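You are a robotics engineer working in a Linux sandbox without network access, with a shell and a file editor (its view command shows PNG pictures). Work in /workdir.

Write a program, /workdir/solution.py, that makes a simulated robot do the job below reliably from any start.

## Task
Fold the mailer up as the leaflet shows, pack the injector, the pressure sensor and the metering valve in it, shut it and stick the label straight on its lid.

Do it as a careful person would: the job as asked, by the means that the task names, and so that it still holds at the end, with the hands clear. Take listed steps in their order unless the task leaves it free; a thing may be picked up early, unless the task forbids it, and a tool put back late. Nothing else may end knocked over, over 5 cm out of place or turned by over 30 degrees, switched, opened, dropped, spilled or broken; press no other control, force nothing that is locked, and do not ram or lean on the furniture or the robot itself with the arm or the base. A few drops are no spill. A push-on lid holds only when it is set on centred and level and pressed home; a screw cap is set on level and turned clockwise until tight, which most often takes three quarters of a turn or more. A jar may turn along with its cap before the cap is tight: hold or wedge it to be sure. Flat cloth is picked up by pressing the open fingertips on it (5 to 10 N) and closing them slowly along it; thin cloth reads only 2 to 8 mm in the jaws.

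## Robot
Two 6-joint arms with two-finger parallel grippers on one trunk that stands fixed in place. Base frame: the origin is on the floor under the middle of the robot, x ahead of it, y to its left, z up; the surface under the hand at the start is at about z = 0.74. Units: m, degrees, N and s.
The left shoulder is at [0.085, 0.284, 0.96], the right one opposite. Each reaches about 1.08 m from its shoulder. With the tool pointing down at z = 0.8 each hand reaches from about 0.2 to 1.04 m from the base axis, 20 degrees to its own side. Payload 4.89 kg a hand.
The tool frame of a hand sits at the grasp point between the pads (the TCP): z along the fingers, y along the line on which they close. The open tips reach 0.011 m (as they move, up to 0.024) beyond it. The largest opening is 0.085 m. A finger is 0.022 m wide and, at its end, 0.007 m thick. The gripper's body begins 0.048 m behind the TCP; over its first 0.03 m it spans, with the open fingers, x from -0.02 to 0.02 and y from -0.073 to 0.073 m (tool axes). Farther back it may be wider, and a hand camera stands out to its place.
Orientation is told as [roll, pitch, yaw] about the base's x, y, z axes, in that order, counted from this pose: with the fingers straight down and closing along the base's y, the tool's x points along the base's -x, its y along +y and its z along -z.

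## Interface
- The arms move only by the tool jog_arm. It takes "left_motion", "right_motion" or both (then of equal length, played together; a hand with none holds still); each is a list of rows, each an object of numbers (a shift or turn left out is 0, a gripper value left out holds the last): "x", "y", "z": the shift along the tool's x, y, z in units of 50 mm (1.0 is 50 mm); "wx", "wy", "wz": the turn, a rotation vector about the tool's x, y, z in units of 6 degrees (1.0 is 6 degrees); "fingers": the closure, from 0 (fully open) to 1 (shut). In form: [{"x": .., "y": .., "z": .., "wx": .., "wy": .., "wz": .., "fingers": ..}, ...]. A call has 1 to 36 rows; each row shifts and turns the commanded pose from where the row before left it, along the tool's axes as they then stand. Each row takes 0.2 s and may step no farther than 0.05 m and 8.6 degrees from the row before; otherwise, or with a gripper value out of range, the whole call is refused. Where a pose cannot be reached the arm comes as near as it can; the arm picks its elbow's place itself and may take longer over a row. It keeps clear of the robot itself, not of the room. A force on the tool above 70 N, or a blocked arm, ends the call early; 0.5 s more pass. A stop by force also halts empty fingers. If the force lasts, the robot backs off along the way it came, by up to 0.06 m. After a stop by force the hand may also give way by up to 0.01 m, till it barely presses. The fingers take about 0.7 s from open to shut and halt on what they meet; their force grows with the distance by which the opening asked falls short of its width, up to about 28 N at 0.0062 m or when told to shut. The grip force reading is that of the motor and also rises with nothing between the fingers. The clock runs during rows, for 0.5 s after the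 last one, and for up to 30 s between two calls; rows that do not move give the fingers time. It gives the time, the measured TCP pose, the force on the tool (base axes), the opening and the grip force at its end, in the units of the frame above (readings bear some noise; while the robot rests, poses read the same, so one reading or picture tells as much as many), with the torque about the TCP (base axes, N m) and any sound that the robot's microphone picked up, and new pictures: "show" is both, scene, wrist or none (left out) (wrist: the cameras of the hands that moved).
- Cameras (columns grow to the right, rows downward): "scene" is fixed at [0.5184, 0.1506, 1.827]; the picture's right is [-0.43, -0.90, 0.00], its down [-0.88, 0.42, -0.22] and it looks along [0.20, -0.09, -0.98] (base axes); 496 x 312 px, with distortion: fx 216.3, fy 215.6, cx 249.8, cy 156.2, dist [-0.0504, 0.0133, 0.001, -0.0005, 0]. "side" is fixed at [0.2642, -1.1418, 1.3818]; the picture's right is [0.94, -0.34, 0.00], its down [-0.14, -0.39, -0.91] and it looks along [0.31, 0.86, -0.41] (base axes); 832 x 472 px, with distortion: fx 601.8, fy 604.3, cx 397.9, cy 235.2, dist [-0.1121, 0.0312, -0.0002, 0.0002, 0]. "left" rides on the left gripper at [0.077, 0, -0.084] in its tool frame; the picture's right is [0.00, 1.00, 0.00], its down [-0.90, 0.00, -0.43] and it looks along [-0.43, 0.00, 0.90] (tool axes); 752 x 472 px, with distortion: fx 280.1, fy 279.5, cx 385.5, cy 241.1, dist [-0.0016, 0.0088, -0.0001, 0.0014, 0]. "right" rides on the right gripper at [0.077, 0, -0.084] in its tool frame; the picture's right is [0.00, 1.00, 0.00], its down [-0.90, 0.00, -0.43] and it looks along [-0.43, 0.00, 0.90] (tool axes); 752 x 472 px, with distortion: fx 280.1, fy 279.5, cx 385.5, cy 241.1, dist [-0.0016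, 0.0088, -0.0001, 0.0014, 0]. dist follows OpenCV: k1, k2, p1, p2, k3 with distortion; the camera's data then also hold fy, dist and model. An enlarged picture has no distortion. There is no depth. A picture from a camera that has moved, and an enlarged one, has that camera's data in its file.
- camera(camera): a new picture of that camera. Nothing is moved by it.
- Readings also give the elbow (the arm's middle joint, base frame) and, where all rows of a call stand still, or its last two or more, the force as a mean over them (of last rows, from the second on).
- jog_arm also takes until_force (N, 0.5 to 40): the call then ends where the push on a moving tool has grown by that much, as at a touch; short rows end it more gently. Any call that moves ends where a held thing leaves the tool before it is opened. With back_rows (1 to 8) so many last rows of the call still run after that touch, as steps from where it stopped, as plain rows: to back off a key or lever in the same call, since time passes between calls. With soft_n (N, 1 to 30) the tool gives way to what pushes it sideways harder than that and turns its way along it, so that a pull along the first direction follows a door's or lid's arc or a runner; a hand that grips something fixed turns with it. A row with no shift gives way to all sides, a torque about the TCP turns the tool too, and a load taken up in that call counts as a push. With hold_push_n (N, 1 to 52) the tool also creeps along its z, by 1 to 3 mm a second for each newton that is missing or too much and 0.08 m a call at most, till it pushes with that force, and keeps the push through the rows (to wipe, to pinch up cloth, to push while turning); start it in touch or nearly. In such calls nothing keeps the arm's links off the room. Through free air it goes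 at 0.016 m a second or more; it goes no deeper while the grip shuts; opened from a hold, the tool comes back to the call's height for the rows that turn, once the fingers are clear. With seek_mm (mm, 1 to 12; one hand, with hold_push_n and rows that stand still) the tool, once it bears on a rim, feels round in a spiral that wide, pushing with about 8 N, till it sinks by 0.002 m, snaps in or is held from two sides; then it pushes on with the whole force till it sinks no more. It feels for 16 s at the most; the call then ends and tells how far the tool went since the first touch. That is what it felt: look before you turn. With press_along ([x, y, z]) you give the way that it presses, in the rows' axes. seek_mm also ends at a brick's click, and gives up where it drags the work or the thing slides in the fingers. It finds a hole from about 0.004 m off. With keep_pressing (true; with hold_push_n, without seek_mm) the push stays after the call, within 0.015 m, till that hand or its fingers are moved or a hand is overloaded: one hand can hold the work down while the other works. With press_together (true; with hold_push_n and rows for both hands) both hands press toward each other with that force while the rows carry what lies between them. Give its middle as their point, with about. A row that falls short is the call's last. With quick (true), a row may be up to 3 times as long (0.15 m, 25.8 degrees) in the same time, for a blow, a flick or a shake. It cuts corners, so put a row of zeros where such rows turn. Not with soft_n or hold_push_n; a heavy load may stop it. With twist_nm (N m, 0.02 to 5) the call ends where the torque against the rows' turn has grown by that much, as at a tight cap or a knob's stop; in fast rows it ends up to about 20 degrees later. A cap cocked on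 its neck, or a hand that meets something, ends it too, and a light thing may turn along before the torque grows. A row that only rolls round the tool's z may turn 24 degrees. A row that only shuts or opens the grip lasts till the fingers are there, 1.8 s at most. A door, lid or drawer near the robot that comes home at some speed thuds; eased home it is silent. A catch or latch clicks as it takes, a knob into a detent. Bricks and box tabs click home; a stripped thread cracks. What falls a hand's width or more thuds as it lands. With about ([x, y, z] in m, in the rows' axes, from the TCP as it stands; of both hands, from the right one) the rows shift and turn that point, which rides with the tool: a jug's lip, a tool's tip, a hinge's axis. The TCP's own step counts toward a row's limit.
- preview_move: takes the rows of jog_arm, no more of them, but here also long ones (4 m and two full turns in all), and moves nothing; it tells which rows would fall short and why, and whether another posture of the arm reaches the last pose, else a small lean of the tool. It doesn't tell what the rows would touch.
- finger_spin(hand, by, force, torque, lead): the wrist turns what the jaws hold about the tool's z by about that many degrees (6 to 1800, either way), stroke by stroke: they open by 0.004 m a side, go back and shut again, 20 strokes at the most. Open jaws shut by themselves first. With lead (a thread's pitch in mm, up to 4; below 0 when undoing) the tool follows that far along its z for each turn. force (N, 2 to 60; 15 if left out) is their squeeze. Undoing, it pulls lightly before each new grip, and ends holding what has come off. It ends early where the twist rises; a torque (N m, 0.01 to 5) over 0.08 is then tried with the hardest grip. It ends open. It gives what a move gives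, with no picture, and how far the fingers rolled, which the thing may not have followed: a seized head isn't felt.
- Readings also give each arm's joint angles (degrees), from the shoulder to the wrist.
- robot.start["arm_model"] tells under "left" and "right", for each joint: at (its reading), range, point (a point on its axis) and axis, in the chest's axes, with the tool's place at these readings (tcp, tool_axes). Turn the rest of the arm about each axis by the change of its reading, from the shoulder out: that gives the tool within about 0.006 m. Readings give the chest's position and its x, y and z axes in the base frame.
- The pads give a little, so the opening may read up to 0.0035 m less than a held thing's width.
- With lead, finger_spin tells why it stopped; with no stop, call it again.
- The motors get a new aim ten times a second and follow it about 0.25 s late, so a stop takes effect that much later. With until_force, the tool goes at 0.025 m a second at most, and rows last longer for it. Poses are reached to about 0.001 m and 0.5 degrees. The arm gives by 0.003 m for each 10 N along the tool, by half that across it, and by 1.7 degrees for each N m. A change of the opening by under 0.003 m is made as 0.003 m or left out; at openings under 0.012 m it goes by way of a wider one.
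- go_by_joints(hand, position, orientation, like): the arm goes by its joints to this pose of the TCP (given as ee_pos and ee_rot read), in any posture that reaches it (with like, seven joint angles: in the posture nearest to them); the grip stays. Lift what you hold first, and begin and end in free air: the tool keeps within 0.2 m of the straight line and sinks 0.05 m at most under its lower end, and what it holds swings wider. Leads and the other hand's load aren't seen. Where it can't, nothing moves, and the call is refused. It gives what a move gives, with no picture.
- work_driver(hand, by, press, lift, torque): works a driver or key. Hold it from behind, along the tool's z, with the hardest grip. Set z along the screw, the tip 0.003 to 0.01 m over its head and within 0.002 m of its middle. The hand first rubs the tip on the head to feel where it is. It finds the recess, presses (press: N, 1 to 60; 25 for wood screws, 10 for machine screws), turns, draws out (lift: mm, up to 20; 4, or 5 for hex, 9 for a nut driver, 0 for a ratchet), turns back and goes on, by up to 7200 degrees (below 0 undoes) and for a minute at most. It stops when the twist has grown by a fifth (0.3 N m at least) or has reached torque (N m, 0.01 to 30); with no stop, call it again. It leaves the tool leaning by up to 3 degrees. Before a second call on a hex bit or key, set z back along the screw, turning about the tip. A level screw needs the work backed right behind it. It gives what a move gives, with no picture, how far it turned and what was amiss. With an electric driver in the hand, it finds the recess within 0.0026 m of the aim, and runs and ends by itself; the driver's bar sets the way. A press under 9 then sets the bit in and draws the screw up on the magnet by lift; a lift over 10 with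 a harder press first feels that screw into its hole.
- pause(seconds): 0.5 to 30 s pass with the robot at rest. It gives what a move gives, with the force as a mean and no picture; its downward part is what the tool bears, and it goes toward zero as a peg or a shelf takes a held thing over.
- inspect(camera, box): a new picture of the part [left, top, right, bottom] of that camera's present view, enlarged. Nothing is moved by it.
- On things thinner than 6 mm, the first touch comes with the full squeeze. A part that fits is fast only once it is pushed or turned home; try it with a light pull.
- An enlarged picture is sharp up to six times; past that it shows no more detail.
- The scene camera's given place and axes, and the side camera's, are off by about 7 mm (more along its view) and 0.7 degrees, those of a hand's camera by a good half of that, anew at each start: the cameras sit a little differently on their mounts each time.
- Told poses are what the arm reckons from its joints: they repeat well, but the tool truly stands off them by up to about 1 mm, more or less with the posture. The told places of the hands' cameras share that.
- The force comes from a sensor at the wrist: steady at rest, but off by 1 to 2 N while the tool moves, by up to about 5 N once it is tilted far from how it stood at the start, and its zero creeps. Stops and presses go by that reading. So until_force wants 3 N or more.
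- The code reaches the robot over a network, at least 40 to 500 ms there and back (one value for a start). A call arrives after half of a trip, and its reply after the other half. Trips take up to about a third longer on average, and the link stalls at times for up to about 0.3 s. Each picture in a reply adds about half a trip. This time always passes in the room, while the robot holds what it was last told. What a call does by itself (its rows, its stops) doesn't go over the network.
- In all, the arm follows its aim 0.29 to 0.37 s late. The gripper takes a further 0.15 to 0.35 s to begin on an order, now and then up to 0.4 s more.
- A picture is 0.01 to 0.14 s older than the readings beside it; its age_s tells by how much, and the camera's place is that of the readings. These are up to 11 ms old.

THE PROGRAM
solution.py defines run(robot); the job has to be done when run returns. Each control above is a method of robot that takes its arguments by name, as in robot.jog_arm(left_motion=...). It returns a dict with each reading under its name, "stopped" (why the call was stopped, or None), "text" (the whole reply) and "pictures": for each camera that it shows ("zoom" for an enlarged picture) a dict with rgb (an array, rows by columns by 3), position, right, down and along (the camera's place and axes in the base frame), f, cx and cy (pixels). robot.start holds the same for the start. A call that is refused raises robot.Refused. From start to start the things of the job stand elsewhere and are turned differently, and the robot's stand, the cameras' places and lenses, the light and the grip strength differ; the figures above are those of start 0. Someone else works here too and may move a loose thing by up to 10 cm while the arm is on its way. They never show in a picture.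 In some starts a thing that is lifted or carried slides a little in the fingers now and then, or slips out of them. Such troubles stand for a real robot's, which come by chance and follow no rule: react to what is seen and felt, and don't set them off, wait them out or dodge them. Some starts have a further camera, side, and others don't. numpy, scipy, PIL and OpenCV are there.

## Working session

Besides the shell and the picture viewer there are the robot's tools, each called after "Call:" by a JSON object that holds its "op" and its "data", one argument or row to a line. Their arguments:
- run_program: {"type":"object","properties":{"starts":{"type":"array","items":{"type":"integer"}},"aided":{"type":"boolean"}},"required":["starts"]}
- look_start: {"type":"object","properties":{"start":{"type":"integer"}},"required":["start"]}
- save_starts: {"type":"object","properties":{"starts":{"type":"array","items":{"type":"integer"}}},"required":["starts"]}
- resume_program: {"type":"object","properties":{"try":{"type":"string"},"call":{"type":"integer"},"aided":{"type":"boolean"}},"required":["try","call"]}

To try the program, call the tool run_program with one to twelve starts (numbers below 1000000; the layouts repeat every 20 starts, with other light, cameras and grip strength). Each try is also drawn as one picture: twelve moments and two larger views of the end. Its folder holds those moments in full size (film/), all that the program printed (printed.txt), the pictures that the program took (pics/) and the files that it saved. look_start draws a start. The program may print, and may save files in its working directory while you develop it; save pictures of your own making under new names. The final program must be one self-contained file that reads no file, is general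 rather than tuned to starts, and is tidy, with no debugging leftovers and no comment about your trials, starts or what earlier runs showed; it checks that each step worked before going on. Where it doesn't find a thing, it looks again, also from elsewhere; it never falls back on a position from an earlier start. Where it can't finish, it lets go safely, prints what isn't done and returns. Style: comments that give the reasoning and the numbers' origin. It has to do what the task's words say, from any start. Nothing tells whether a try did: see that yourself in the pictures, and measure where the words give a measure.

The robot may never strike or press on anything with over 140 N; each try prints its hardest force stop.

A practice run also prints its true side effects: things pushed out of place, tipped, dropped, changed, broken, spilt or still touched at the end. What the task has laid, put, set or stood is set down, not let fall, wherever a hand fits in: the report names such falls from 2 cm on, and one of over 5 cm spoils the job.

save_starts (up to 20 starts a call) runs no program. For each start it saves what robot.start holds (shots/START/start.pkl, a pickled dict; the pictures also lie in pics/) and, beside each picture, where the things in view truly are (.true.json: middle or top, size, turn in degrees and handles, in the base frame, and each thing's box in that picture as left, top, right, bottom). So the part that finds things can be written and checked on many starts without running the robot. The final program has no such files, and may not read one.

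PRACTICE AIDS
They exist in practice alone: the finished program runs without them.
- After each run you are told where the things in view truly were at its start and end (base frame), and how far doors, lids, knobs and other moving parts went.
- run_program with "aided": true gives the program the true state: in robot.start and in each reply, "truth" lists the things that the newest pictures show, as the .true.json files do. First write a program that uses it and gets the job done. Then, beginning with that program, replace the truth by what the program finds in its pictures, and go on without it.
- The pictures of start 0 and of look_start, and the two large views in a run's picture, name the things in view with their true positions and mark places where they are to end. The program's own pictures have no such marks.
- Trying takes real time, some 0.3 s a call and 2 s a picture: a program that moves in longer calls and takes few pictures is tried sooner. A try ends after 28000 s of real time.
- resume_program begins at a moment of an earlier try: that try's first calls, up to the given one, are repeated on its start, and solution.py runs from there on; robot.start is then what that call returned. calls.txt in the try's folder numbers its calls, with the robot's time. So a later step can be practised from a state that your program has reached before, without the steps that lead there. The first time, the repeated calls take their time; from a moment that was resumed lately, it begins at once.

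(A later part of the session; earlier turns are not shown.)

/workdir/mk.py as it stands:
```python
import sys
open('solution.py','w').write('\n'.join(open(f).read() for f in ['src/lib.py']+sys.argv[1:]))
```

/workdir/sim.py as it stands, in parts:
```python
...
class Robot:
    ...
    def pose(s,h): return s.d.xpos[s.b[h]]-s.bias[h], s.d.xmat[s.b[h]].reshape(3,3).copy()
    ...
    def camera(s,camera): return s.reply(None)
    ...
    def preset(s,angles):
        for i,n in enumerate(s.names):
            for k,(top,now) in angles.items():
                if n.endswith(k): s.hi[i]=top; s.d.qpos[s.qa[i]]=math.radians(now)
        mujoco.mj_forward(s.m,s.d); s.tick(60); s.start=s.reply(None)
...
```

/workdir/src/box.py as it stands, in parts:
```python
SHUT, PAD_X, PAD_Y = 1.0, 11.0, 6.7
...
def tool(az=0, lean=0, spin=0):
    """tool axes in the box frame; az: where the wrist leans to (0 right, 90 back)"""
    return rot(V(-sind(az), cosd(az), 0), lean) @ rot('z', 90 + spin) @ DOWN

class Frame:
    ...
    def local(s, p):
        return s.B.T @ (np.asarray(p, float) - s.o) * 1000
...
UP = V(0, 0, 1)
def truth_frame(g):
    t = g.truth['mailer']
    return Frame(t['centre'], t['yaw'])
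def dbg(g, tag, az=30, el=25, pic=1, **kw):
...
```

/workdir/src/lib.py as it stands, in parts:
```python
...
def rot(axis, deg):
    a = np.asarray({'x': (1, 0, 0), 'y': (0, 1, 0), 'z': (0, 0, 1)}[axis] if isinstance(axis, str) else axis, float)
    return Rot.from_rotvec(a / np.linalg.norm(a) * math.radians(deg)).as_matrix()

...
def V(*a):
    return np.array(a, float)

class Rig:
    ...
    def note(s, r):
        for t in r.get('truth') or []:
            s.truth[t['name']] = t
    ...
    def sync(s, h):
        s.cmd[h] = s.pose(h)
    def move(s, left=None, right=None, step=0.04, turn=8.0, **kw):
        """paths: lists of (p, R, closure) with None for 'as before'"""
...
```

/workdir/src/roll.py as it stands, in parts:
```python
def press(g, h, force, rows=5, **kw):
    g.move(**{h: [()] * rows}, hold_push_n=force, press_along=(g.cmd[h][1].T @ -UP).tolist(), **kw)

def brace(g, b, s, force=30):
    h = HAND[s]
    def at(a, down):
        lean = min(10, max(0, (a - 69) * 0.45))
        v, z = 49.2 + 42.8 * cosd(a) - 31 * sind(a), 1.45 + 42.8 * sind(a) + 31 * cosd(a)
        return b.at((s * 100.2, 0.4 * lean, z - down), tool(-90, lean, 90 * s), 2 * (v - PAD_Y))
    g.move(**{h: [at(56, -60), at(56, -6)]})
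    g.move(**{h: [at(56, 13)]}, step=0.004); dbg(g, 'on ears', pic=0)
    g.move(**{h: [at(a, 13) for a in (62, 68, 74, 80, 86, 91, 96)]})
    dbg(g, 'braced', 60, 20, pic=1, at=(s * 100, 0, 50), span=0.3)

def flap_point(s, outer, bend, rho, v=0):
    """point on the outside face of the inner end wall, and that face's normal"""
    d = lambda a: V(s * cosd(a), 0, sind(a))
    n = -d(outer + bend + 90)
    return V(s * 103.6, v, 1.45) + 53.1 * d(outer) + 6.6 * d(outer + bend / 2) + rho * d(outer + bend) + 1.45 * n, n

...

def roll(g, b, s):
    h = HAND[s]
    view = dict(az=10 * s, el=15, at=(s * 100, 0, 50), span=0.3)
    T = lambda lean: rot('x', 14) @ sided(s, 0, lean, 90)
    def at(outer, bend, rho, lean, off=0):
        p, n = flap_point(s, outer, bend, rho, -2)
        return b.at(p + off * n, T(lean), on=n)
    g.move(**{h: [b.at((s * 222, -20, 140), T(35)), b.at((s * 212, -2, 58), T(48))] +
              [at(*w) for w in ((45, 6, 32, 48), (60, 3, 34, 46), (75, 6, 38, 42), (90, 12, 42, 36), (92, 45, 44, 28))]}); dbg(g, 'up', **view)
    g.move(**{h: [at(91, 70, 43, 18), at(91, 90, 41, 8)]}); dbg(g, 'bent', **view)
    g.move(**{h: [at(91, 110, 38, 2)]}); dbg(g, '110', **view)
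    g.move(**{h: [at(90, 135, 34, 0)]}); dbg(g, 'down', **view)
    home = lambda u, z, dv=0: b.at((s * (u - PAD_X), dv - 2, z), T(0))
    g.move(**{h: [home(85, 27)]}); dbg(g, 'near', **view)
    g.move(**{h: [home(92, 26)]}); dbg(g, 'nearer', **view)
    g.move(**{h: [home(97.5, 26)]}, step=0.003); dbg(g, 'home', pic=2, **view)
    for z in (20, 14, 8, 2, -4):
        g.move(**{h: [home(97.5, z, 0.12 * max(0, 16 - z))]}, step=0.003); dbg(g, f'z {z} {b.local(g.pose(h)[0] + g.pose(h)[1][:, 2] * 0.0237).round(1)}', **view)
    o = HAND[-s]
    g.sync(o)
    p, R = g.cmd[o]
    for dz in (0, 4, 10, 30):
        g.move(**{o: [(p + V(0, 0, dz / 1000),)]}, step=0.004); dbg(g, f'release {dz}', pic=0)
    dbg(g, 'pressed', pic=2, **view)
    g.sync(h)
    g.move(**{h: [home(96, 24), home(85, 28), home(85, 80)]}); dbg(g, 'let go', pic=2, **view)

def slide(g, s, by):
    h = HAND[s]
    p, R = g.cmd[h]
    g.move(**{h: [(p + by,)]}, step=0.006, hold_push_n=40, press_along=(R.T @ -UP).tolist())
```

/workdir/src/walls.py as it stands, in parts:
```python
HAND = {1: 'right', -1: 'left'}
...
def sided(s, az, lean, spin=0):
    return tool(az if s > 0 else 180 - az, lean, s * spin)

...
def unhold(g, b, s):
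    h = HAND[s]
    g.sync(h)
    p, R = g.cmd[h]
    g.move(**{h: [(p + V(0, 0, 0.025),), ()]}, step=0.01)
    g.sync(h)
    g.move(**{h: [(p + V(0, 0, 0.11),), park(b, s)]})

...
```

```bash
cd /workdir
python3 - <<'E'
s=open('src/roll.py').read()
a=s.index('def roll(g, b, s):'); b=s.index('def slide(')
s=s[:a]+'''def tip(g, b, h):
    p, R = g.pose(h)
    return b.local(p + R[:, 2] * 0.0237)

def flat(s, lean):
    return rot('x', 14) @ sided(s, 0, lean, 90)

def roll_over(g, b, s):
    h = HAND[s]
    def at(outer, bend, rho, lean):
        p, n = flap_point(s, outer, bend, rho, -2)
        return b.at(p, flat(s, lean), on=n)
    g.move(**{h: [b.at((s * 228, -20, 140), flat(s, 30)), b.at((s * 222, -2, 36), flat(s, 42))] +
              [at(*w) for w in ((32, 4, 36, 42), (45, 6, 34, 44), (60, 3, 34, 44), (75, 6, 38, 42), (90, 12, 42, 36), (92, 45, 44, 28))]}); dbg(g, 'up', pic=0)
    g.move(**{h: [at(91, 70, 43, 18), at(91, 90, 41, 8)]}); dbg(g, 'bent', pic=0)
    g.move(**{h: [at(91, 110, 38, 2), at(90, 135, 34, 0)]}); dbg(g, 'down', pic=0)

def latch(g, b, s):
    h = HAND[s]
    home = lambda u, z, lean=0, dv=0: b.at((s * (u - PAD_X), dv - 2, z), flat(s, lean))
    g.move(**{h: [home(78, 22, -4), home(86, 17, -7), home(94, 17, -7), home(100, 18, -7)]}, step=0.005); dbg(g, f'foot {tip(g, b, h).round(1)}', pic=0)
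    u = s * tip(g, b, h)[0] + PAD_X + 2
    g.move(**{h: [home(u, 26, -6), home(u, 27)]}, step=0.004); dbg(g, f'upright {tip(g, b, h).round(1)}', pic=0)
    for z in (18, 13, 8, 3):
        r = g.move(**{h: [home(u, z, 0, 0.12 * max(0, 16 - z))]}, step=0.004); dbg(g, f'{z} {tip(g, b, h).round(1)}', pic=0)
        if 'click' in r['text']: break
    g.move(**{h: [home(u - 8, 24), home(u - 12, 70)]}); dbg(g, 'off', pic=2, at=(s * 100, 0, 50), span=0.3)

def press_top(g, b, s):
    h = HAND[s]
    g.move(**{h: [b.at((s * 100, 0, 66), flat(s, 0), on=UP), b.at((s * 100, 0, 52), flat(s, 0), on=UP)]}, step=0.01)
    press(g, h, 40, keep_pressing=True); dbg(g, 'top', pic=0)

'''+s[b:]
open('src/roll.py','w').write(s)
E
cat > src/r5.py <<'E'
def run(robot):
    g = Rig(robot)
    g.note(robot.camera(camera='scene'))
    b = Frame((0.671, -0.034), -91)
    g.move(right=[b.at((76, -2, 26), flat(1, 0)), b.at((72, -2, 70), flat(1, 0))]); dbg(g, 'off', pic=0)
    g.sync('left'); p, R = g.cmd['left']
    g.move(left=[(p + V(0, 0, 0.02),)], step=0.005)
    g.move(left=[(p + V(0, 0, 0.12), None, SHUT)]); dbg(g, 'free', pic=2)
    b = truth_frame(g)
    press_top(g, b, 1)
    roll_over(g, truth_frame(g), -1)
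    latch(g, truth_frame(g), -1)
    press_top(g, truth_frame(g), -1)
    for s in (1, -1): unhold(g, b, s)
    dbg(g, 'end', pic=2)
E
python3 mk.py src/box.py src/walls.py src/roll.py src/r5.py; sed -n '76,81p' runs/029_start14/calls.txt
```

```text
76 170.5 s jog_arm
77 171.8 s jog_arm
78 173.1 s jog_arm
79 174.3 s jog_arm
80 175.6 s jog_arm
81 175.8 s camera
```

Call:
{"op": "resume_program", "data": {
  "try": "029_start14",
  "call": 79,
  "aided": true
}}

```text
start 14: the program ran to its end; ended at 218 s after 26 calls; force stops 0; side effects: none; picture: runs/030_start14/film.png
truly, at the start (base frame, m): mailer middle [0.715, -0.007, 0.741], turned -85.0 degrees; injector middle [0.649, 0.325, 0.75], turned -84.0 degrees; mailer inside top [0.719, -0.007, 0.743], turned -85.0 degrees; pressure sensor middle [0.802, 0.307, 0.752], turned -74.0 degrees; metering valve middle [0.89, 0.216, 0.751], turned -115.0 degrees; label middle [0.722, -0.403, 0.816], turned -114.0 degrees; mailer right front ear middle [0.651, -0.134, 0.741], turned to -0.0 degrees (shut 90.0, open 0.0); mailer right inner wall middle [0.73, -0.195, 0.741], turned to 0.0 degrees (shut 90.0, open 0.0); mailer right wall top middle [0.728, -0.167, 0.741], turned to 0.0 degrees (shut 90.0, open 0.0); mailer right outer wall middle [0.725, -0.137, 0.741], turned to -0.0 degrees (shut 90.0, open 0.0); mailer front wall middle [0.64, -0.013, 0.741], turned to 0.0 degrees (shut 90.0, open 0.0); mailer right back ear middle [0.798, -0.122, 0.741], turned to 0.0 degrees (shut 90.0, open 0.0); label feeder middle [0.77, -0.424, 0.777], turned -114.0 degrees; mailer left inner wall middle [0.7, 0.181, 0.741], turned to 0.0 degrees (shut 90.0, open 0.0); mailer left wall top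 middle [0.702, 0.152, 0.741], turned to -0.0 degrees (shut 90.0, open 0.0); mailer left outer wall middle [0.704, 0.122, 0.741], turned to -0.0 degrees (shut 90.0, open 0.0)
truly, at the end (base frame, m): mailer middle [0.673, -0.034, 0.741], turned -91.0 degrees; injector middle [0.649, 0.325, 0.75], turned -84.0 degrees; mailer inside top [0.677, -0.034, 0.743], turned -91.0 degrees; pressure sensor middle [0.802, 0.307, 0.752], turned -74.0 degrees; metering valve middle [0.89, 0.216, 0.751], turned -115.0 degrees; label middle [0.722, -0.403, 0.816], turned -114.0 degrees; mailer right lid wing middle [0.722, -0.146, 0.842], turned to 0.0 degrees (shut 90.0, open 0.0); mailer left lid wing middle [0.725, 0.076, 0.842], turned to -1.4 degrees (shut 90.0, open 0.0); mailer right wall top middle [0.672, -0.134, 0.794], turned to 93.1 degrees (shut 90.0, open 0.0); mailer left wall top middle [0.674, 0.066, 0.796], turned to 70.1 degrees (shut 90.0, open 0.0); mailer right outer wall middle [0.672, -0.138, 0.768], turned to 89.5 degrees (shut 90.0, open 0.0); mailer tuck flap middle [0.725, -0.035, 0.912], turned to 0.9 degrees (shut 90.0, open 0.0); mailer left front ear middle [0.646, 0.066, 0.767], turned to 89.4 degrees (shut 90.0, open 0.0); mailer left outer wall middle [0.674, 0.069, 0.768], turned to 89.6 degrees (shut 90.0, open 0.0); mailer left inner wall middle [0.674, 0.061, 0.771], turned to 106.2 degrees (shut 90.0, open 0.0); mailer right inner wall middle [0.672, -0.131, 0.768], turned to 86.1 degrees (shut 90.0, open 0.0)
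truly, parts that move: mailer right front ear turns from 90 (shut) to 0 (open) degrees: -0 at the start, -0 to -0 on the way, -0 at the end; mailer right inner wall turns from 90 (shut) to 0 (open) degrees: 0 at the start, 0 to 111 on the way, 86.1 at the end; mailer right wall top turns from 90 (shut) to 0 (open) degrees: 0 at the start, 0 to 95.8 on the way, 93.1 at the end; mailer right outer wall turns from 90 (shut) to 0 (open) degrees: -0 at the start, -0 to 90 on the way, 89.5 at the end; mailer front wall turns from 90 (shut) to 0 (open) degrees: 0 at the start, 0 to 91.7 on the way, 89.6 at the end; mailer right back ear turns from 90 (shut) to 0 (open) degrees: 0 at the start, 0 to 89.4 on the way, 89.4 at the end; mailer left inner wall turns from 90 (shut) to 0 (open) degrees: 0 at the start, 0 to 106.9 on the way, 106.2 at the end; mailer left wall top turns from 90 (shut) to 0 (open) degrees: -0 at the start, -0 to 90 on the way, 70.1 at the end
[off] t=176 rwt=87 lbe=86 lfe=88 low=44 riw=93 row=90 (0.671 -0.034 -91.0 t0) L F[-2, -2, 38] e0 g20 R F[0, 0, 0] e11 g0
   >> ['stopped in row 3 (left hand): the held thing left the tool; the commanded pose is now the measured one']
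[free] t=179 rwt=87 riw=93 row=90 fw=90 lbe=84 (0.671 -0.033 -91.0 t0) L F[0, 0, 0] e0 g6 R F[-1, 0, 0] e12 g0
[top] t=183 rwt=95 riw=84 row=90 lfe=85 lbe=84 low=39 (0.671 -0.036 -91.0 t1) L F[0, 0, -1] e1 g0 R F[-9, 1, 41] e3 g0
[up] t=186 rwt=95 liw=14 riw=84 row=90 lwt=32 low=90 lfe=90 lbe=90 (0.672 -0.036 -91.0 t2) L F[0, 0, 2] e2 g0 R F[-8, 0, 40] e4 g0
[bent] t=188 rwt=95 liw=13 riw=84 row=89 lwt=69 low=90 lfe=90 lbe=90 (0.672 -0.036 -91.0 t0) L F[0, 0, 1] e2 g0 R F[-8, 4, 40] e3 g0
[down] t=189 rwt=95 liw=34 lwt=90 riw=84 row=89 low=86 lfe=89 lbe=89 fw=90 (0.672 -0.036 -91.0 t0) L F[1, -5, 2] e2 g0 R F[-8, 4, 40] e3 g0
[foot [-84.6  -3.2  19.8]] t=192 liw=104 rwt=95 lwt=71 low=89 lfe=89 lbe=89 riw=86 row=89 (0.672 -0.034 -91.0 t0) L F[-2, -13, 0] e5 g0 R F[-6, 9, 40] e4 g0
[upright [-84.5  -3.7  27.2]] t=194 liw=106 lwt=71 rwt=96 low=90 lfe=89 lbe=89 riw=85 row=90 (0.672 -0.034 -91.0 t2) L F[-1, -7, -2] e3 g0 R F[-7, 5, 40] e4 g0
[18 [-85.6  -3.6  19.8]] t=195 liw=106 lwt=71 rwt=95 low=90 lfe=89 lbe=89 riw=86 row=89 (0.672 -0.034 -91.0 t0) L F[0, -4, 1] e3 g0 R F[-6, 9, 40] e4 g0
[13 [-85.3  -3.   16.7]] t=197 liw=106 rwt=95 lwt=71 low=90 lfe=89 lbe=89 riw=86 row=89 (0.672 -0.034 -91.0 t0) L F[-2, -7, 7] e4 g0 R F[-6, 10, 40] e4 g0
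[8 [-84.8  -2.6  11.3]] t=198 liw=106 low=90 rwt=95 lfe=89 lwt=71 lbe=89 riw=86 row=89 fw=90 (0.672 -0.034 -91.0 t0) L F[-2, -7, 5] e4 g0 R F[-6, 10, 39] e4 g0
[3 [-84.7  -1.6  10.2]] t=199 liw=106 low=90 rwt=95 lfe=89 lwt=71 lbe=89 riw=86 row=89 fw=90 (0.672 -0.034 -91.0 t0) L F[-1, -5, 12] e8 g0 R F[-6, 10, 39] e4 g0
[off] t=202 rwt=95 lwt=70 riw=85 row=90 liw=107 low=90 lfe=89 lbe=89 (0.672 -0.034 -91.0 t3) L F[0, -1, -1] e1 g0 R F[-7, 1, 40] e4 g0
[top] t=205 rwt=95 lwt=70 liw=107 riw=86 row=89 low=90 lfe=90 rbe=89 (0.673 -0.034 -91.0 t0) L F[-11, 5, 41] e3 g0 R F[-1, 9, 39] e4 g0
[end] t=217 rwt=93 lwt=70 row=90 lfe=89 low=90 liw=106 riw=86 (0.673 -0.034 -91.0 t0) L F[0, -1, 1] e0 g0 R F[-1, 0, 0] e2 g0
```

```bash
cd /workdir
python3 - <<'E'
s=open('src/roll.py').read()
s=s.replace("[home(78, 22, -4), home(86, 17, -7), home(94, 17, -7), home(100, 18, -7)]}, step=0.005); dbg(g, f'foot {tip(g, b, h).round(1)}', pic=0)",
"""[home(76, 20, -4), home(82, 11, -7), home(94, 11, -7)]}, step=0.005); dbg(g, f'foot {tip(g, b, h).round(1)}', pic=0)
    for u in (97, 100, 103):
        g.move(**{h: [home(u, 11, -7)]}, step=0.005); dbg(g, f'foot {tip(g, b, h).round(1)}', pic=0)""")
open('src/roll.py','w').write(s)
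E
cat > src/r5.py <<'E'
def run(robot):
    g = Rig(robot)
    g.note(robot.camera(camera='scene'))
    latch(g, truth_frame(g), -1)
    press_top(g, truth_frame(g), -1)
    for s in (1, -1): unhold(g, truth_frame(g), s)
    dbg(g, 'end', pic=2)
E
python3 mk.py src/box.py src/walls.py src/roll.py src/r5.py; sed -n '80,94p' runs/030_start14/calls.txt
```

```text
80 174.5 s camera
81 176.2 s jog_arm
82 177.8 s jog_arm
83 178.9 s jog_arm
84 179.1 s camera
85 179.3 s inspect
86 181.2 s jog_arm
87 183.1 s jog_arm
88 186.5 s jog_arm
89 188.2 s jog_arm
90 189.4 s jog_arm
91 192.3 s jog_arm
92 193.9 s jog_arm
93 195.3 s jog_arm
94 196.6 s jog_arm
```

Call:
{"op": "resume_program", "data": {
  "try": "030_start14",
  "call": 90,
  "aided": true
}}

```text
start 14: the program ran to its end; ended at 221 s after 20 calls; force stops 0; side effects: none; picture: runs/031_start14/film.png
truly, at the start (base frame, m): mailer middle [0.715, -0.007, 0.741], turned -85.0 degrees; injector middle [0.649, 0.325, 0.75], turned -84.0 degrees; mailer inside top [0.719, -0.007, 0.743], turned -85.0 degrees; pressure sensor middle [0.802, 0.307, 0.752], turned -74.0 degrees; metering valve middle [0.89, 0.216, 0.751], turned -115.0 degrees; label middle [0.722, -0.403, 0.816], turned -114.0 degrees; mailer right front ear middle [0.651, -0.134, 0.741], turned to -0.0 degrees (shut 90.0, open 0.0); mailer right inner wall middle [0.73, -0.195, 0.741], turned to 0.0 degrees (shut 90.0, open 0.0); mailer right wall top middle [0.728, -0.167, 0.741], turned to 0.0 degrees (shut 90.0, open 0.0); mailer right outer wall middle [0.725, -0.137, 0.741], turned to -0.0 degrees (shut 90.0, open 0.0); mailer front wall middle [0.64, -0.013, 0.741], turned to 0.0 degrees (shut 90.0, open 0.0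); mailer right back ear middle [0.798, -0.122, 0.741], turned to 0.0 degrees (shut 90.0, open 0.0); label feeder middle [0.77, -0.424, 0.777], turned -114.0 degrees; mailer left inner wall middle [0.7, 0.181, 0.741], turned to 0.0 degrees (shut 90.0, open 0.0); mailer left wall top middle [0.702, 0.152, 0.741], turned to -0.0 degrees (shut 90.0, open 0.0); mailer left outer wall middle [0.704, 0.122, 0.741], turned to -0.0 degrees (shut 90.0, open 0.0)
truly, at the end (base frame, m): mailer middle [0.667, 0.002, 0.741], turned -92.0 degrees; injector middle [0.649, 0.325, 0.75], turned -84.0 degrees; mailer inside top [0.671, 0.002, 0.743], turned -92.0 degrees; pressure sensor middle [0.802, 0.307, 0.752], turned -74.0 degrees; metering valve middle [0.89, 0.216, 0.751], turned -115.0 degrees; label middle [0.722, -0.403, 0.816], turned -114.0 degrees; mailer left lid wing middle [0.722, 0.111, 0.842], turned to -1.4 degrees (shut 90.0, open 0.0); mailer right lid wing middle [0.713, -0.111, 0.842], turned to -0.2 degrees (shut 90.0, open 0.0); mailer left wall top middle [0.671, 0.102, 0.795], turned to 77.9 degrees (shut 90.0, open 0.0); mailer right wall top middle [0.663, -0.098, 0.794], turned to 93.8 degrees (shut 90.0, open 0.0); mailer tuck flap middle [0.719, 0.0, 0.912], turned to 0.9 degrees (shut 90.0, open 0.0); mailer right outer wall middle [0.663, -0.102, 0.768], turned to 89.5 degrees (shut 90.0, open 0.0); mailer left front ear middle [0.643, 0.103, 0.767], turned to 89.4 degrees (shut 90.0, open 0.0); mailer left outer wall middle [0.671, 0.105, 0.768], turned to 89.6 degrees (shut 90.0, open 0.0); mailer left inner wall middle [0.671, 0.098, 0.77], turned to 101.2 degrees (shut 90.0, open 0.0); mailer right inner wall middle [0.664, -0.095, 0.768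], turned to 85.4 degrees (shut 90.0, open 0.0)
truly, parts that move: mailer right front ear turns from 90 (shut) to 0 (open) degrees: -0 at the start, -0 to -0 on the way, -0 at the end; mailer right inner wall turns from 90 (shut) to 0 (open) degrees: 0 at the start, 0 to 94.1 on the way, 85.4 at the end; mailer right wall top turns from 90 (shut) to 0 (open) degrees: 0 at the start, 0 to 95.8 on the way, 93.8 at the end; mailer right outer wall turns from 90 (shut) to 0 (open) degrees: -0 at the start, -0 to 89.7 on the way, 89.5 at the end; mailer front wall turns from 90 (shut) to 0 (open) degrees: 0 at the start, 0 to 89.7 on the way, 89.3 at the end; mailer right back ear turns from 90 (shut) to 0 (open) degrees: 0 at the start, 0 to 0 on the way, 0 at the end; mailer left inner wall turns from 90 (shut) to 0 (open) degrees: 0 at the start, 0 to 106.8 on the way, 101.2 at the end; mailer left wall top turns from 90 (shut) to 0 (open) degrees: -0 at the start, -0 to 90 on the way, 77.9 at the end
[foot [-80.1  -2.5  13.1]] t=193 liw=95 rwt=95 low=89 lwt=76 lfe=89 lbe=89 riw=86 row=89 fw=90 (0.672 -0.035 -91.0 t0) L F[-2, -13, 5] e3 g0 R F[-7, 7, 39] e2 g0
[foot [-82.8  -2.5  12.9]] t=194 liw=103 rwt=95 low=89 lwt=72 lfe=89 lbe=89 riw=86 row=89 fw=90 (0.672 -0.035 -91.0 t0) L F[-3, -14, 5] e4 g0 R F[-7, 7, 39] e2 g0
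[foot [-86.8  -2.2  12.3]] t=195 liw=107 low=90 rwt=95 lwt=73 lfe=89 lbe=89 riw=85 row=89 fw=90 (0.672 -0.035 -91.0 t0) L F[-2, -12, 5] e2 g0 R F[-8, 7, 39] e2 g0
[foot [-87.   -2.1  12.3]] t=196 liw=106 low=90 rwt=95 lwt=74 lfe=89 lbe=89 riw=85 row=89 (0.672 -0.035 -90.0 t0) L F[0, -18, 3] e5 g0 R F[-7, 7, 39] e2 g0
[upright [-84.7  -1.9  24.3]] t=198 liw=105 rwt=95 low=90 lwt=74 lfe=89 lbe=89 riw=85 row=89 (0.672 -0.031 -90.0 t3) L F[3, -23, -6] e5 g0 R F[-5, 10, 39] e2 g0
[18 [-87.1  -2.2  16.5]] t=199 liw=105 low=90 rwt=95 lwt=74 lfe=89 lbe=89 riw=85 row=89 (0.672 -0.031 -90.0 t1) L F[1, -14, 0] e3 g0 R F[-4, 15, 39] e5 g0
[13 [-88.   -2.1  13.4]] t=200 liw=104 low=90 rwt=95 lwt=75 lfe=89 lbe=89 riw=85 row=89 (0.672 -0.031 -90.0 t0) L F[0, -12, 3] e1 g0 R F[-4, 17, 38] e5 g0
[8 [-88.   -1.7  11.2]] t=202 liw=102 low=90 rwt=95 lwt=77 lfe=89 lbe=89 riw=85 row=89 fw=90 (0.673 -0.031 -90.0 t0) L F[-3, -12, 8] e3 g0 R F[-3, 17, 38] e5 g0
[3 [-87.8  -0.9   9.7]] t=203 liw=102 low=90 rwt=95 lfe=89 lwt=78 lbe=89 riw=85 row=89 fw=90 (0.673 -0.031 -91.0 t0) L F[-4, -10, 16] e7 g0 R F[-4, 16, 39] e5 g0
[off] t=204 liw=101 rwt=96 lwt=78 low=90 lfe=89 lbe=89 riw=84 row=90 fw=90 (0.672 -0.024 -90.0 t17) L F[3, -16, -7] e5 g0 R F[-2, 6, 38] e2 g0
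[top] t=209 liw=101 lwt=78 low=90 lfe=89 row=90 rwt=95 riw=85 lbe=89 fw=90 (0.673 0.001 -93.0 t0) L F[-1, -1, 0] e32 g0 R F[0, 1, 0] e35 g0
[end] t=221 lwt=78 rwt=94 lfe=89 row=90 low=90 liw=101 riw=85 (0.667 0.002 -92.0 t0) L F[0, 0, 1] e1 g0 R F[0, 0, 0] e1 g0
```

```bash
cd /workdir
python3 - <<'E'
s=open('src/roll.py').read()
a=s.index('def flat(s, lean):'); b=s.index('def slide(')
s=s[:a]+'''def flat(s, lean, spin=None):
    return rot('x', 14) @ sided(s, 0, lean, -90 * s if spin is None else spin)

def roll_over(g, b, s):
    h = HAND[s]
    def at(outer, bend, rho, lean):
        p, n = flap_point(s, outer, bend, rho, -2)
        return b.at(p, flat(s, lean), on=n)
    g.move(**{h: [b.at((s * 228, -20, 140), flat(s, 30)), b.at((s * 222, -2, 36), flat(s, 42))] +
              [at(*w) for w in ((32, 4, 36, 42), (45, 6, 34, 44), (60, 3, 34, 44), (75, 6, 38, 42), (90, 12, 42, 36), (92, 45, 44, 28))]}); dbg(g, 'up', pic=1)
    g.move(**{h: [at(91, 70, 43, 18), at(91, 90, 41, 8)]}); dbg(g, 'bent', pic=0)
    g.move(**{h: [at(91, 110, 38, 2), at(90, 135, 34, 0)]}); dbg(g, 'down', pic=1)

def latch(g, b, s):
    h = HAND[s]
    home = lambda u, z, lean=0, dv=0: b.at((s * (u - PAD_X), dv - 2, z), flat(s, lean))
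    g.move(**{h: [home(76, 20, -4), home(82, 10, -7), home(97, 10, -7)]}, step=0.005); dbg(g, f'foot {tip(g, b, h).round(1)}', pic=1)
    g.move(**{h: [home(102, 10, -7)]}, step=0.005); dbg(g, f'foot {tip(g, b, h).round(1)}', pic=0)
    u = s * tip(g, b, h)[0] + PAD_X
    g.move(**{h: [home(u - 2.5, 11, -7), home(u - 2.5, 26, -5), home(u + 1.5, 27)]}, step=0.004); dbg(g, f'upright {tip(g, b, h).round(1)}', pic=0)
    for z in (16, 10, 4):
        r = g.move(**{h: [home(u + 1.5, z, 0, 0.12 * max(0, 16 - z))]}, step=0.004); dbg(g, f'{z} {tip(g, b, h).round(1)}', pic=0)
        if 'click' in r['text']: break
    g.move(**{h: [home(u - 8, z + 6), home(u - 16, z + 12), home(u - 16, 70)]}); dbg(g, 'off', pic=2, at=(s * 100, 0, 50), span=0.3)

def press_top(g, b, s):
    h = HAND[s]
    at = lambda z: b.at((s * 98, 0.12 * max(0, 56 - z), z), flat(s, 0), on=UP)
    g.move(**{h: [at(68), at(56), at(38)]}, step=0.008); dbg(g, 'top', pic=0)
    g.move(**{h: [at(56), at(75)]})

def pin(g, b, s, force=40):
    h = HAND[s]
    at = lambda z: b.at((s * 72, -2, z), flat(s, 0, 90), on=UP)
    g.move(**{h: [(g.cmd[h][0] + V(0, 0, 0.04),), b.at((s * 95, -30, 120), tool(-90, 20)), at(100), at(10)]})
    g.move(**{h: [at(-4)]}, step=0.004)
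    press(g, h, force, keep_pressing=True); dbg(g, 'pinned', pic=1)

def unbrace(g, b, s):
    h = HAND[s]
    g.sync(h); p, R = g.cmd[h]
    g.move(**{h: [(p + V(0, 0, 0.02), None, 0.6)]}, step=0.005)
    g.move(**{h: [(p + V(0, 0, 0.12), None, 0.6), (None, None, SHUT)]}); dbg(g, 'free', pic=0)

'''+s[b:]
s=s.replace("for a in (62, 68, 74, 80, 86, 91, 96)]})","for a in (62, 68, 74, 80, 86, 91, 96)] + [()] * 4}); dbg(g, 'closed', pic=0)\n    g.move(**{h: [at(93, 12), (), ()]})")
open('src/roll.py','w').write(s)
E
cat > src/r4.py <<'E'
def run(robot):
    if 'SIM' in globals(): robot.preset({'front wall': (130, 54), 'back wall': (146, 66), 'ear': (172, 88), 'outer wall': (104, 50)})
    g = Rig(robot)
    g.note(robot.camera(camera='scene'))
    brace(g, truth_frame(g), -1)
    roll_over(g, truth_frame(g), 1)
    press(g, 'left', 50, keep_pressing=True); dbg(g, 'firm', pic=0)
    latch(g, truth_frame(g), 1)
    press_top(g, truth_frame(g), 1)
    unbrace(g, truth_frame(g), -1)
    pin(g, truth_frame(g), 1)
    roll_over(g, truth_frame(g), -1)
    latch(g, truth_frame(g), -1)
    press_top(g, truth_frame(g), -1)
    unhold(g, truth_frame(g), 1)
    dbg(g, 'end', pic=2)
E
python3 mk.py src/box.py src/walls.py src/roll.py src/r4.py && python3 sim.py - "edge=0.603,o=(0.67,-0.03),yaw=-90" | cut -c1-170
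```

```text
[on ears] t=5 fw=60 bw=71 rfe=88 rbe=88 row=49 lfe=87 lbe=87 low=49 (0.670 -0.030 -90.0 t0) L F[0, 0, 10] e4 g83 R F[0, 0, 0] e0 g85
       Lpad>lfe 8.0, Lpad>lbe 8.7
[closed] t=8 fw=92 bw=91 lid=-5 rfe=88 rbe=88 row=49 lfe=88 lbe=88 low=48 (0.670 -0.030 -89.8 t0) L F[2, -1, 17] e6 g16 R F[0, 0, 0] e0 g85
       Lpad>lfe 14.1, Lpad>lbe 10.1, Lfollower>llw 2.7, Lcoupler>lid 1.2, Lcoupler>llw 0.8, Ldriver>lid 1.6, Lfollower>lfe 7.8, Ldriver>llw 2.0
[braced] t=9 fw=91 bw=87 rfe=88 rbe=88 row=48 lfe=88 lbe=88 low=48 (0.669 -0.030 -89.7 t0) L F[2, 0, 14] e5 g20 R F[0, 0, 0] e0 g85
       Lfollower>lfe 8.6, Lpad>lfe 8.5, Lpad>lbe 9.4
[up] t=14 fw=92 bw=86 rfe=90 rbe=90 row=91 rwt=37 riw=15 lfe=91 lbe=93 low=48 (0.668 -0.029 -89.6 t5) L F[2, 1, 13] e5 g21 R F[0, -2, 1] e1 g0
       Lfollower>lfe 2.7, Lpad>lfe 7.4, Lpad>lbe 7.4, Rpad>rp 23.2, Rpad>riw 2.5
[bent] t=15 fw=92 bw=86 rfe=90 rbe=90 row=89 rwt=67 riw=20 lfe=88 lbe=87 low=48 (0.668 -0.030 -89.6 t0) L F[2, 0, 13] e4 g20 R F[0, 0, 2] e1 g0
       Lfollower>lfe 2.3, Lpad>lfe 7.9, Lpad>lbe 7.2, Rpad>riw 2.8, Rpad>rp 23.4
[down] t=16 fw=92 bw=86 rfe=89 rbe=89 row=85 rwt=79 riw=51 lfe=87 lbe=86 low=47 (0.668 -0.030 -89.6 t0) L F[1, 0, 13] e5 g20 R F[0, 1, 3] e1 g0
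       Lfollower>lfe 0.9, Lpad>lfe 7.8, Lpad>lbe 6.8, Rpad>riw 5.5, Rpad>rp 23.6
[firm] t=17 fw=92 bw=80 lid=-8 rfe=89 rbe=88 row=86 rwt=76 riw=53 lfe=88 lbe=86 low=47 (0.663 -0.031 -89.5 t0) L F[6, -2, 48] e2 g27 R F[-1, 1, 2] e1 g0
       Lfollower>lfe 19.4, Lpad>lfe 7.3, Lpad>lbe 8.0, Rpad>riw 3.8, Rpad>rp 23.2, Lcoupler>lid 3.8, Lcoupler>llw 2.7
[foot [83.8 -2.  10. ]] t=20 fw=92 bw=74 lid=-11 rfe=89 rbe=89 row=89 rwt=66 riw=109 lfe=87 lbe=83 low=47 (0.658 -0.033 -89.0 t0) L F[4, -3, 50] e6 g30 R F[0, 11, 0] e2 g
       Lfollower>lfe 31.1, Lcoupler>lid 4.1, Lcoupler>llw 2.9, Lpad>lbe 12.3, Rpad>riw 3.4, Rpad>rp 23.6, Lfollower>llw 3.1, Rcoupler>fw 3.0, Rknuckle>riw 7.6
[foot [86.9 -2.1  9.9]] t=21 fw=92 bw=74 lid=-11 rfe=89 rbe=89 row=89 rwt=65 riw=111 lfe=86 lbe=81 low=42 (0.657 -0.036 -88.9 t0) L F[2, -7, 50] e6 g30 R F[0, 21, -2] e4 
       Rcoupler>fw 3.1, Lfollower>lfe 28.7, Lcoupler>lid 1.7, Lcoupler>llw 2.1, Lfollower>llw 3.9, Lpad>lbe 13.3, Rknuckle>riw 14.2, Rpad>riw 1.9, Rpad>rp 23.3
[upright [84.6 -2.  25.8]] t=23 fw=92 bw=70 lid=-8 rfe=89 rbe=88 row=89 rwt=60 riw=107 lfe=86 lbe=75 low=39 (0.656 -0.040 -88.6 t3) L F[3, -8, 49] e7 g31 R F[-1, 19, -4] 
       Lfollower>lfe 28.1, Lcoupler>llw 3.0, Lfollower>llw 3.7, Lpad>lbe 14.4, Rknuckle>riw 18.0, Rpad>riw 3.1, Rpad>rp 23.2
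[16 [87.1 -2.3 16.1]] t=24 fw=92 bw=68 lid=-5 rfe=89 rbe=89 row=89 rwt=68 riw=101 lfe=86 lbe=68 llw=-2 low=37 (0.655 -0.041 -88.6 t0) L F[4, -1, 49] e9 g32 R F[-2, 6, 0] 
       Lfollower>lfe 38.2, Lcoupler>llw 3.5, Lfollower>llw 1.3, Lpad>lbe 14.8, Rknuckle>riw 11.9, Rpad>riw 3.2, Rpad>rp 23.2
[10 [87.7 -1.1 10.4]] t=25 fw=90 bw=72 lid=-9 rfe=89 rbe=89 row=89 rwt=68 riw=100 lfe=87 lbe=62 llw=-8 low=22 (0.657 -0.044 -88.2 t0) L F[-6, 6, 49] e17 g31 R F[1, 3, 1] 
       Lfollower>lfe 39.4, Lcoupler>llw 6.7, Lpad>lbe 22.6, Rknuckle>riw 5.5, Rpad>riw 2.6, Rpad>rp 23.6, Lcoupler>lfe 38.8, Lfollower>lbe 26.9, Lpad>low 3.0
[4 [87.9 -0.4  4.6]] t=26 fw=85 bw=72 lid=-7 rfe=89 rbe=89 row=89 rwt=65 riw=102 lfe=87 lbe=55 llw=-11 low=15 (0.659 -0.046 -88.1 t0) L F[-6, 9, 48] e19 g31 R F[1, 2, 2] 
       Lcoupler>llw 7.4, Lfollower>lbe 43.5, Lpad>lbe 17.2, Rknuckle>riw 2.3, Rpad>riw 2.6, Lpad>low 3.3, Rpad>rp 23.5, Rcoupler>fw 2.8
[off] t=27 fw=73 bw=59 lid=-2 rfe=88 rbe=88 row=88 rwt=62 riw=87 lfe=103 lbe=40 llw=-3 low=15 (0.660 -0.045 -88.3 t15) L F[-3, 4, 49] e27 g17 R F[0, 2, -1] e0 g0
       Rpad>base 3.6, Lcoupler>llw 6.1, Lfollower>lbe 43.1, Rpad>riw 2.6, Lpad>low 23.7, Rpad>rp 23.2, Lknuckle>lfe 10.7, Lcoupler>lfe 4.1, Rknuckle>riw 1.2, Lpad>lbe 1.6
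[top] t=30 fw=63 bw=59 rfe=88 rbe=88 row=88 rwt=74 riw=103 lfe=81 lbe=24 llw=-3 low=4 (0.660 -0.060 -87.7 t4) L F[8, -10, 49] e31 g20 R F[-1, 4, -1] e1 g0
       Lknuckle>lfe 18.3, Lpad>lbe 1.1, Rpad>riw 17.3, Lpad>low 38.4, Rpad>rp 23.8, Rknuckle>riw 2.0, Rknuckle>rwt 1.3, Lfollower>lbe 1.6, Rpad>rwt 13.0
[free] t=34 fw=57 bw=58 rfe=84 rbe=84 row=52 rwt=43 riw=61 lfe=74 lbe=74 llw=-2 low=36 (0.661 -0.079 -89.3 t0) L F[0, 0, 0] e17 g0 R F[0, 0, 0] e0 g0
       Lknuckle>lfe 22.8, Lfollower>lbe 27.0, Rpad>riw 27.3, Lpad>low 27.5, Rpad>rp 23.7, Lpad>lbe 8.3, Lpad>lwt 0.6, Lpad>liw 0.8, Lpad>lp 28.3
[pinned] t=42 fw=58 bw=67 rfe=83 rbe=83 row=49 rwt=41 riw=59 lfe=75 lbe=75 llw=-2 low=45 (0.661 -0.079 -89.2 t0) L F[0, 0, 0] e17 g0 R F[1, 0, 40] e6 g0
       Lpad>lp 23.2, Rpad>rp 27.0, Rpad>base 22.3
[up] t=46 fw=58 bw=71 rfe=83 rbe=83 row=47 rwt=40 riw=58 lfe=90 lbe=91 llw=-2 low=90 lwt=44 liw=17 (0.660 -0.079 -88.7 t0) L F[0, 0, 2] e18 g0 R F[0, 0, 40] e6 g0
       Rpad>base 24.2, Lpad>lp 23.2, Rpad>rp 26.9, Lpad>liw 3.1
[bent] t=47 fw=58 bw=70 rfe=83 rbe=83 row=47 rwt=40 riw=58 lfe=90 lbe=94 llw=-2 low=88 lwt=73 liw=47 (0.659 -0.079 -88.4 t0) L F[-1, 0, 3] e18 g0 R F[-1, 0, 40] e6 g0
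       Rpad>base 23.4, Lpad>liw 4.1, Lpad>lp 23.0, Rpad>rp 26.5
[down] t=48 fw=58 bw=69 rfe=83 rbe=83 row=47 rwt=40 riw=58 lfe=88 lbe=88 llw=-2 low=88 lwt=71 liw=84 (0.659 -0.079 -88.1 t0) L F[0, -2, 2] e18 g0 R F[-1, 1, 40] e6 g0
       Rpad>base 23.5, Lpad>liw 3.4, Lpad>lp 23.5, Rpad>rp 26.4
[foot [-83.9  -3.6   5.1]] t=50 fw=58 bw=68 rfe=83 rbe=83 row=46 rwt=40 riw=57 lfe=88 lbe=89 llw=-2 low=89 lwt=71 liw=103 (0.658 -0.075 -87.5 t0) L F[0, -23, 37] e6 g0 R 
       Rpad>base 43.2, Lpad>liw 5.7, Lpad>lp 26.7, Rpad>rp 26.7, Lpad>base 41.4
[foot [-88.1  -3.8   5.3]] t=51 fw=58 bw=68 rfe=83 rbe=83 row=46 rwt=40 riw=57 lfe=88 lbe=88 llw=-2 low=88 lwt=73 liw=107 (0.657 -0.073 -87.6 t0) L F[-2, -27, 37] e6 g0 R
       Lpad>base 40.7, Rpad>base 36.4, Lpad>liw 1.1, Lpad>lp 26.5, Rpad>rp 26.7, Lknuckle>liw 9.5
[upright [-89.1  -2.5  10.3]] t=53 fw=58 bw=67 rfe=83 rbe=83 row=46 rwt=39 riw=57 lfe=88 lbe=88 llw=-2 low=88 lwt=78 liw=104 (0.657 -0.069 -87.4 t0) L F[0, -21, 4] e17 g0
       Lpad>base 39.0, Rpad>base 41.5, Lknuckle>liw 23.1, Lpad>lp 26.9, Rpad>rp 26.7
[16 [-90.3  -2.7   4.4]] t=54 fw=58 bw=67 rfe=83 rbe=83 row=44 rwt=39 riw=57 lfe=88 lbe=88 llw=-2 low=88 lwt=78 liw=103 (0.657 -0.067 -87.4 t0) L F[0, -14, 18] e12 g0 R F
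       Rpad>base 43.9, Lknuckle>liw 16.2, Lpad>lp 24.9, Rpad>rp 27.1, Lpad>base 20.2, Rknuckle>riw 0.3
[10 [-90.6  -3.    4.2]] t=55 fw=58 bw=67 rfe=83 rbe=83 row=44 rwt=39 riw=56 lfe=88 lbe=88 llw=-2 low=88 lwt=78 liw=103 (0.657 -0.067 -87.5 t0) L F[-2, -13, 35] e6 g0 R F
       Lpad>base 35.8, Rpad>base 40.6, Lknuckle>liw 11.3, Lpad>lp 26.3, Rpad>rp 26.7
[4 [-90.8  -3.    3.9]] t=56 fw=58 bw=66 rfe=83 rbe=83 row=44 rwt=38 riw=56 lfe=88 lbe=88 llw=-2 low=88 lwt=77 liw=104 (0.657 -0.066 -87.6 t0) L F[-3, -12, 51] e3 g0 R F[
       Lpad>base 53.6, Rpad>base 42.0, Lknuckle>liw 10.3, Lpad>lp 27.7, Rpad>rp 26.5, Rknuckle>riw 0.2
[off] t=58 fw=58 bw=67 rfe=83 rbe=83 row=44 rwt=38 riw=56 lfe=84 lbe=82 llw=-2 low=74 lwt=50 liw=68 (0.657 -0.067 -87.4 t0) L F[0, -1, 2] e18 g0 R F[-1, 0, 40] e6 g0
       Lpad>base 48.3, Rpad>base 31.7, Lknuckle>liw 6.5, Lpad>lp 27.1, Rpad>rp 26.6, Rknuckle>riw 0.2, Lpad>liw 3.0
   >> stopped in row 9 (left hand): the force on the tool passed its limit
[top] t=60 fw=59 bw=65 rfe=76 rbe=83 row=41 rwt=37 riw=55 lfe=71 lbe=74 llw=-2 low=61 lwt=42 liw=77 (0.658 -0.061 -86.4 t0) L F[1, -4, 8] e0 g0 R F[-1, 3, 40] e6 g0
       Rpad>base 41.5, Lpad>liw 82.6, Lpad>lp 31.6, Rpad>rp 27.0, Rknuckle>rfe 1.7, Rknuckle>riw 0.3
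[end] t=65 fw=59 bw=67 rfe=77 rbe=83 row=42 rwt=36 riw=54 lfe=75 lbe=75 llw=-2 low=46 lwt=44 liw=60 (0.659 -0.062 -86.0 t0) L F[0, 0, 0] e3 g0 R F[0, 0, 0] e0 g0
       Rpad>base 31.0, Rknuckle>rfe 0.4, Lpad>liw 7.7, Lpad>lp 23.3, Rpad>rp 26.5, Rknuckle>riw 0.2
sim 65 s in 13 s
```

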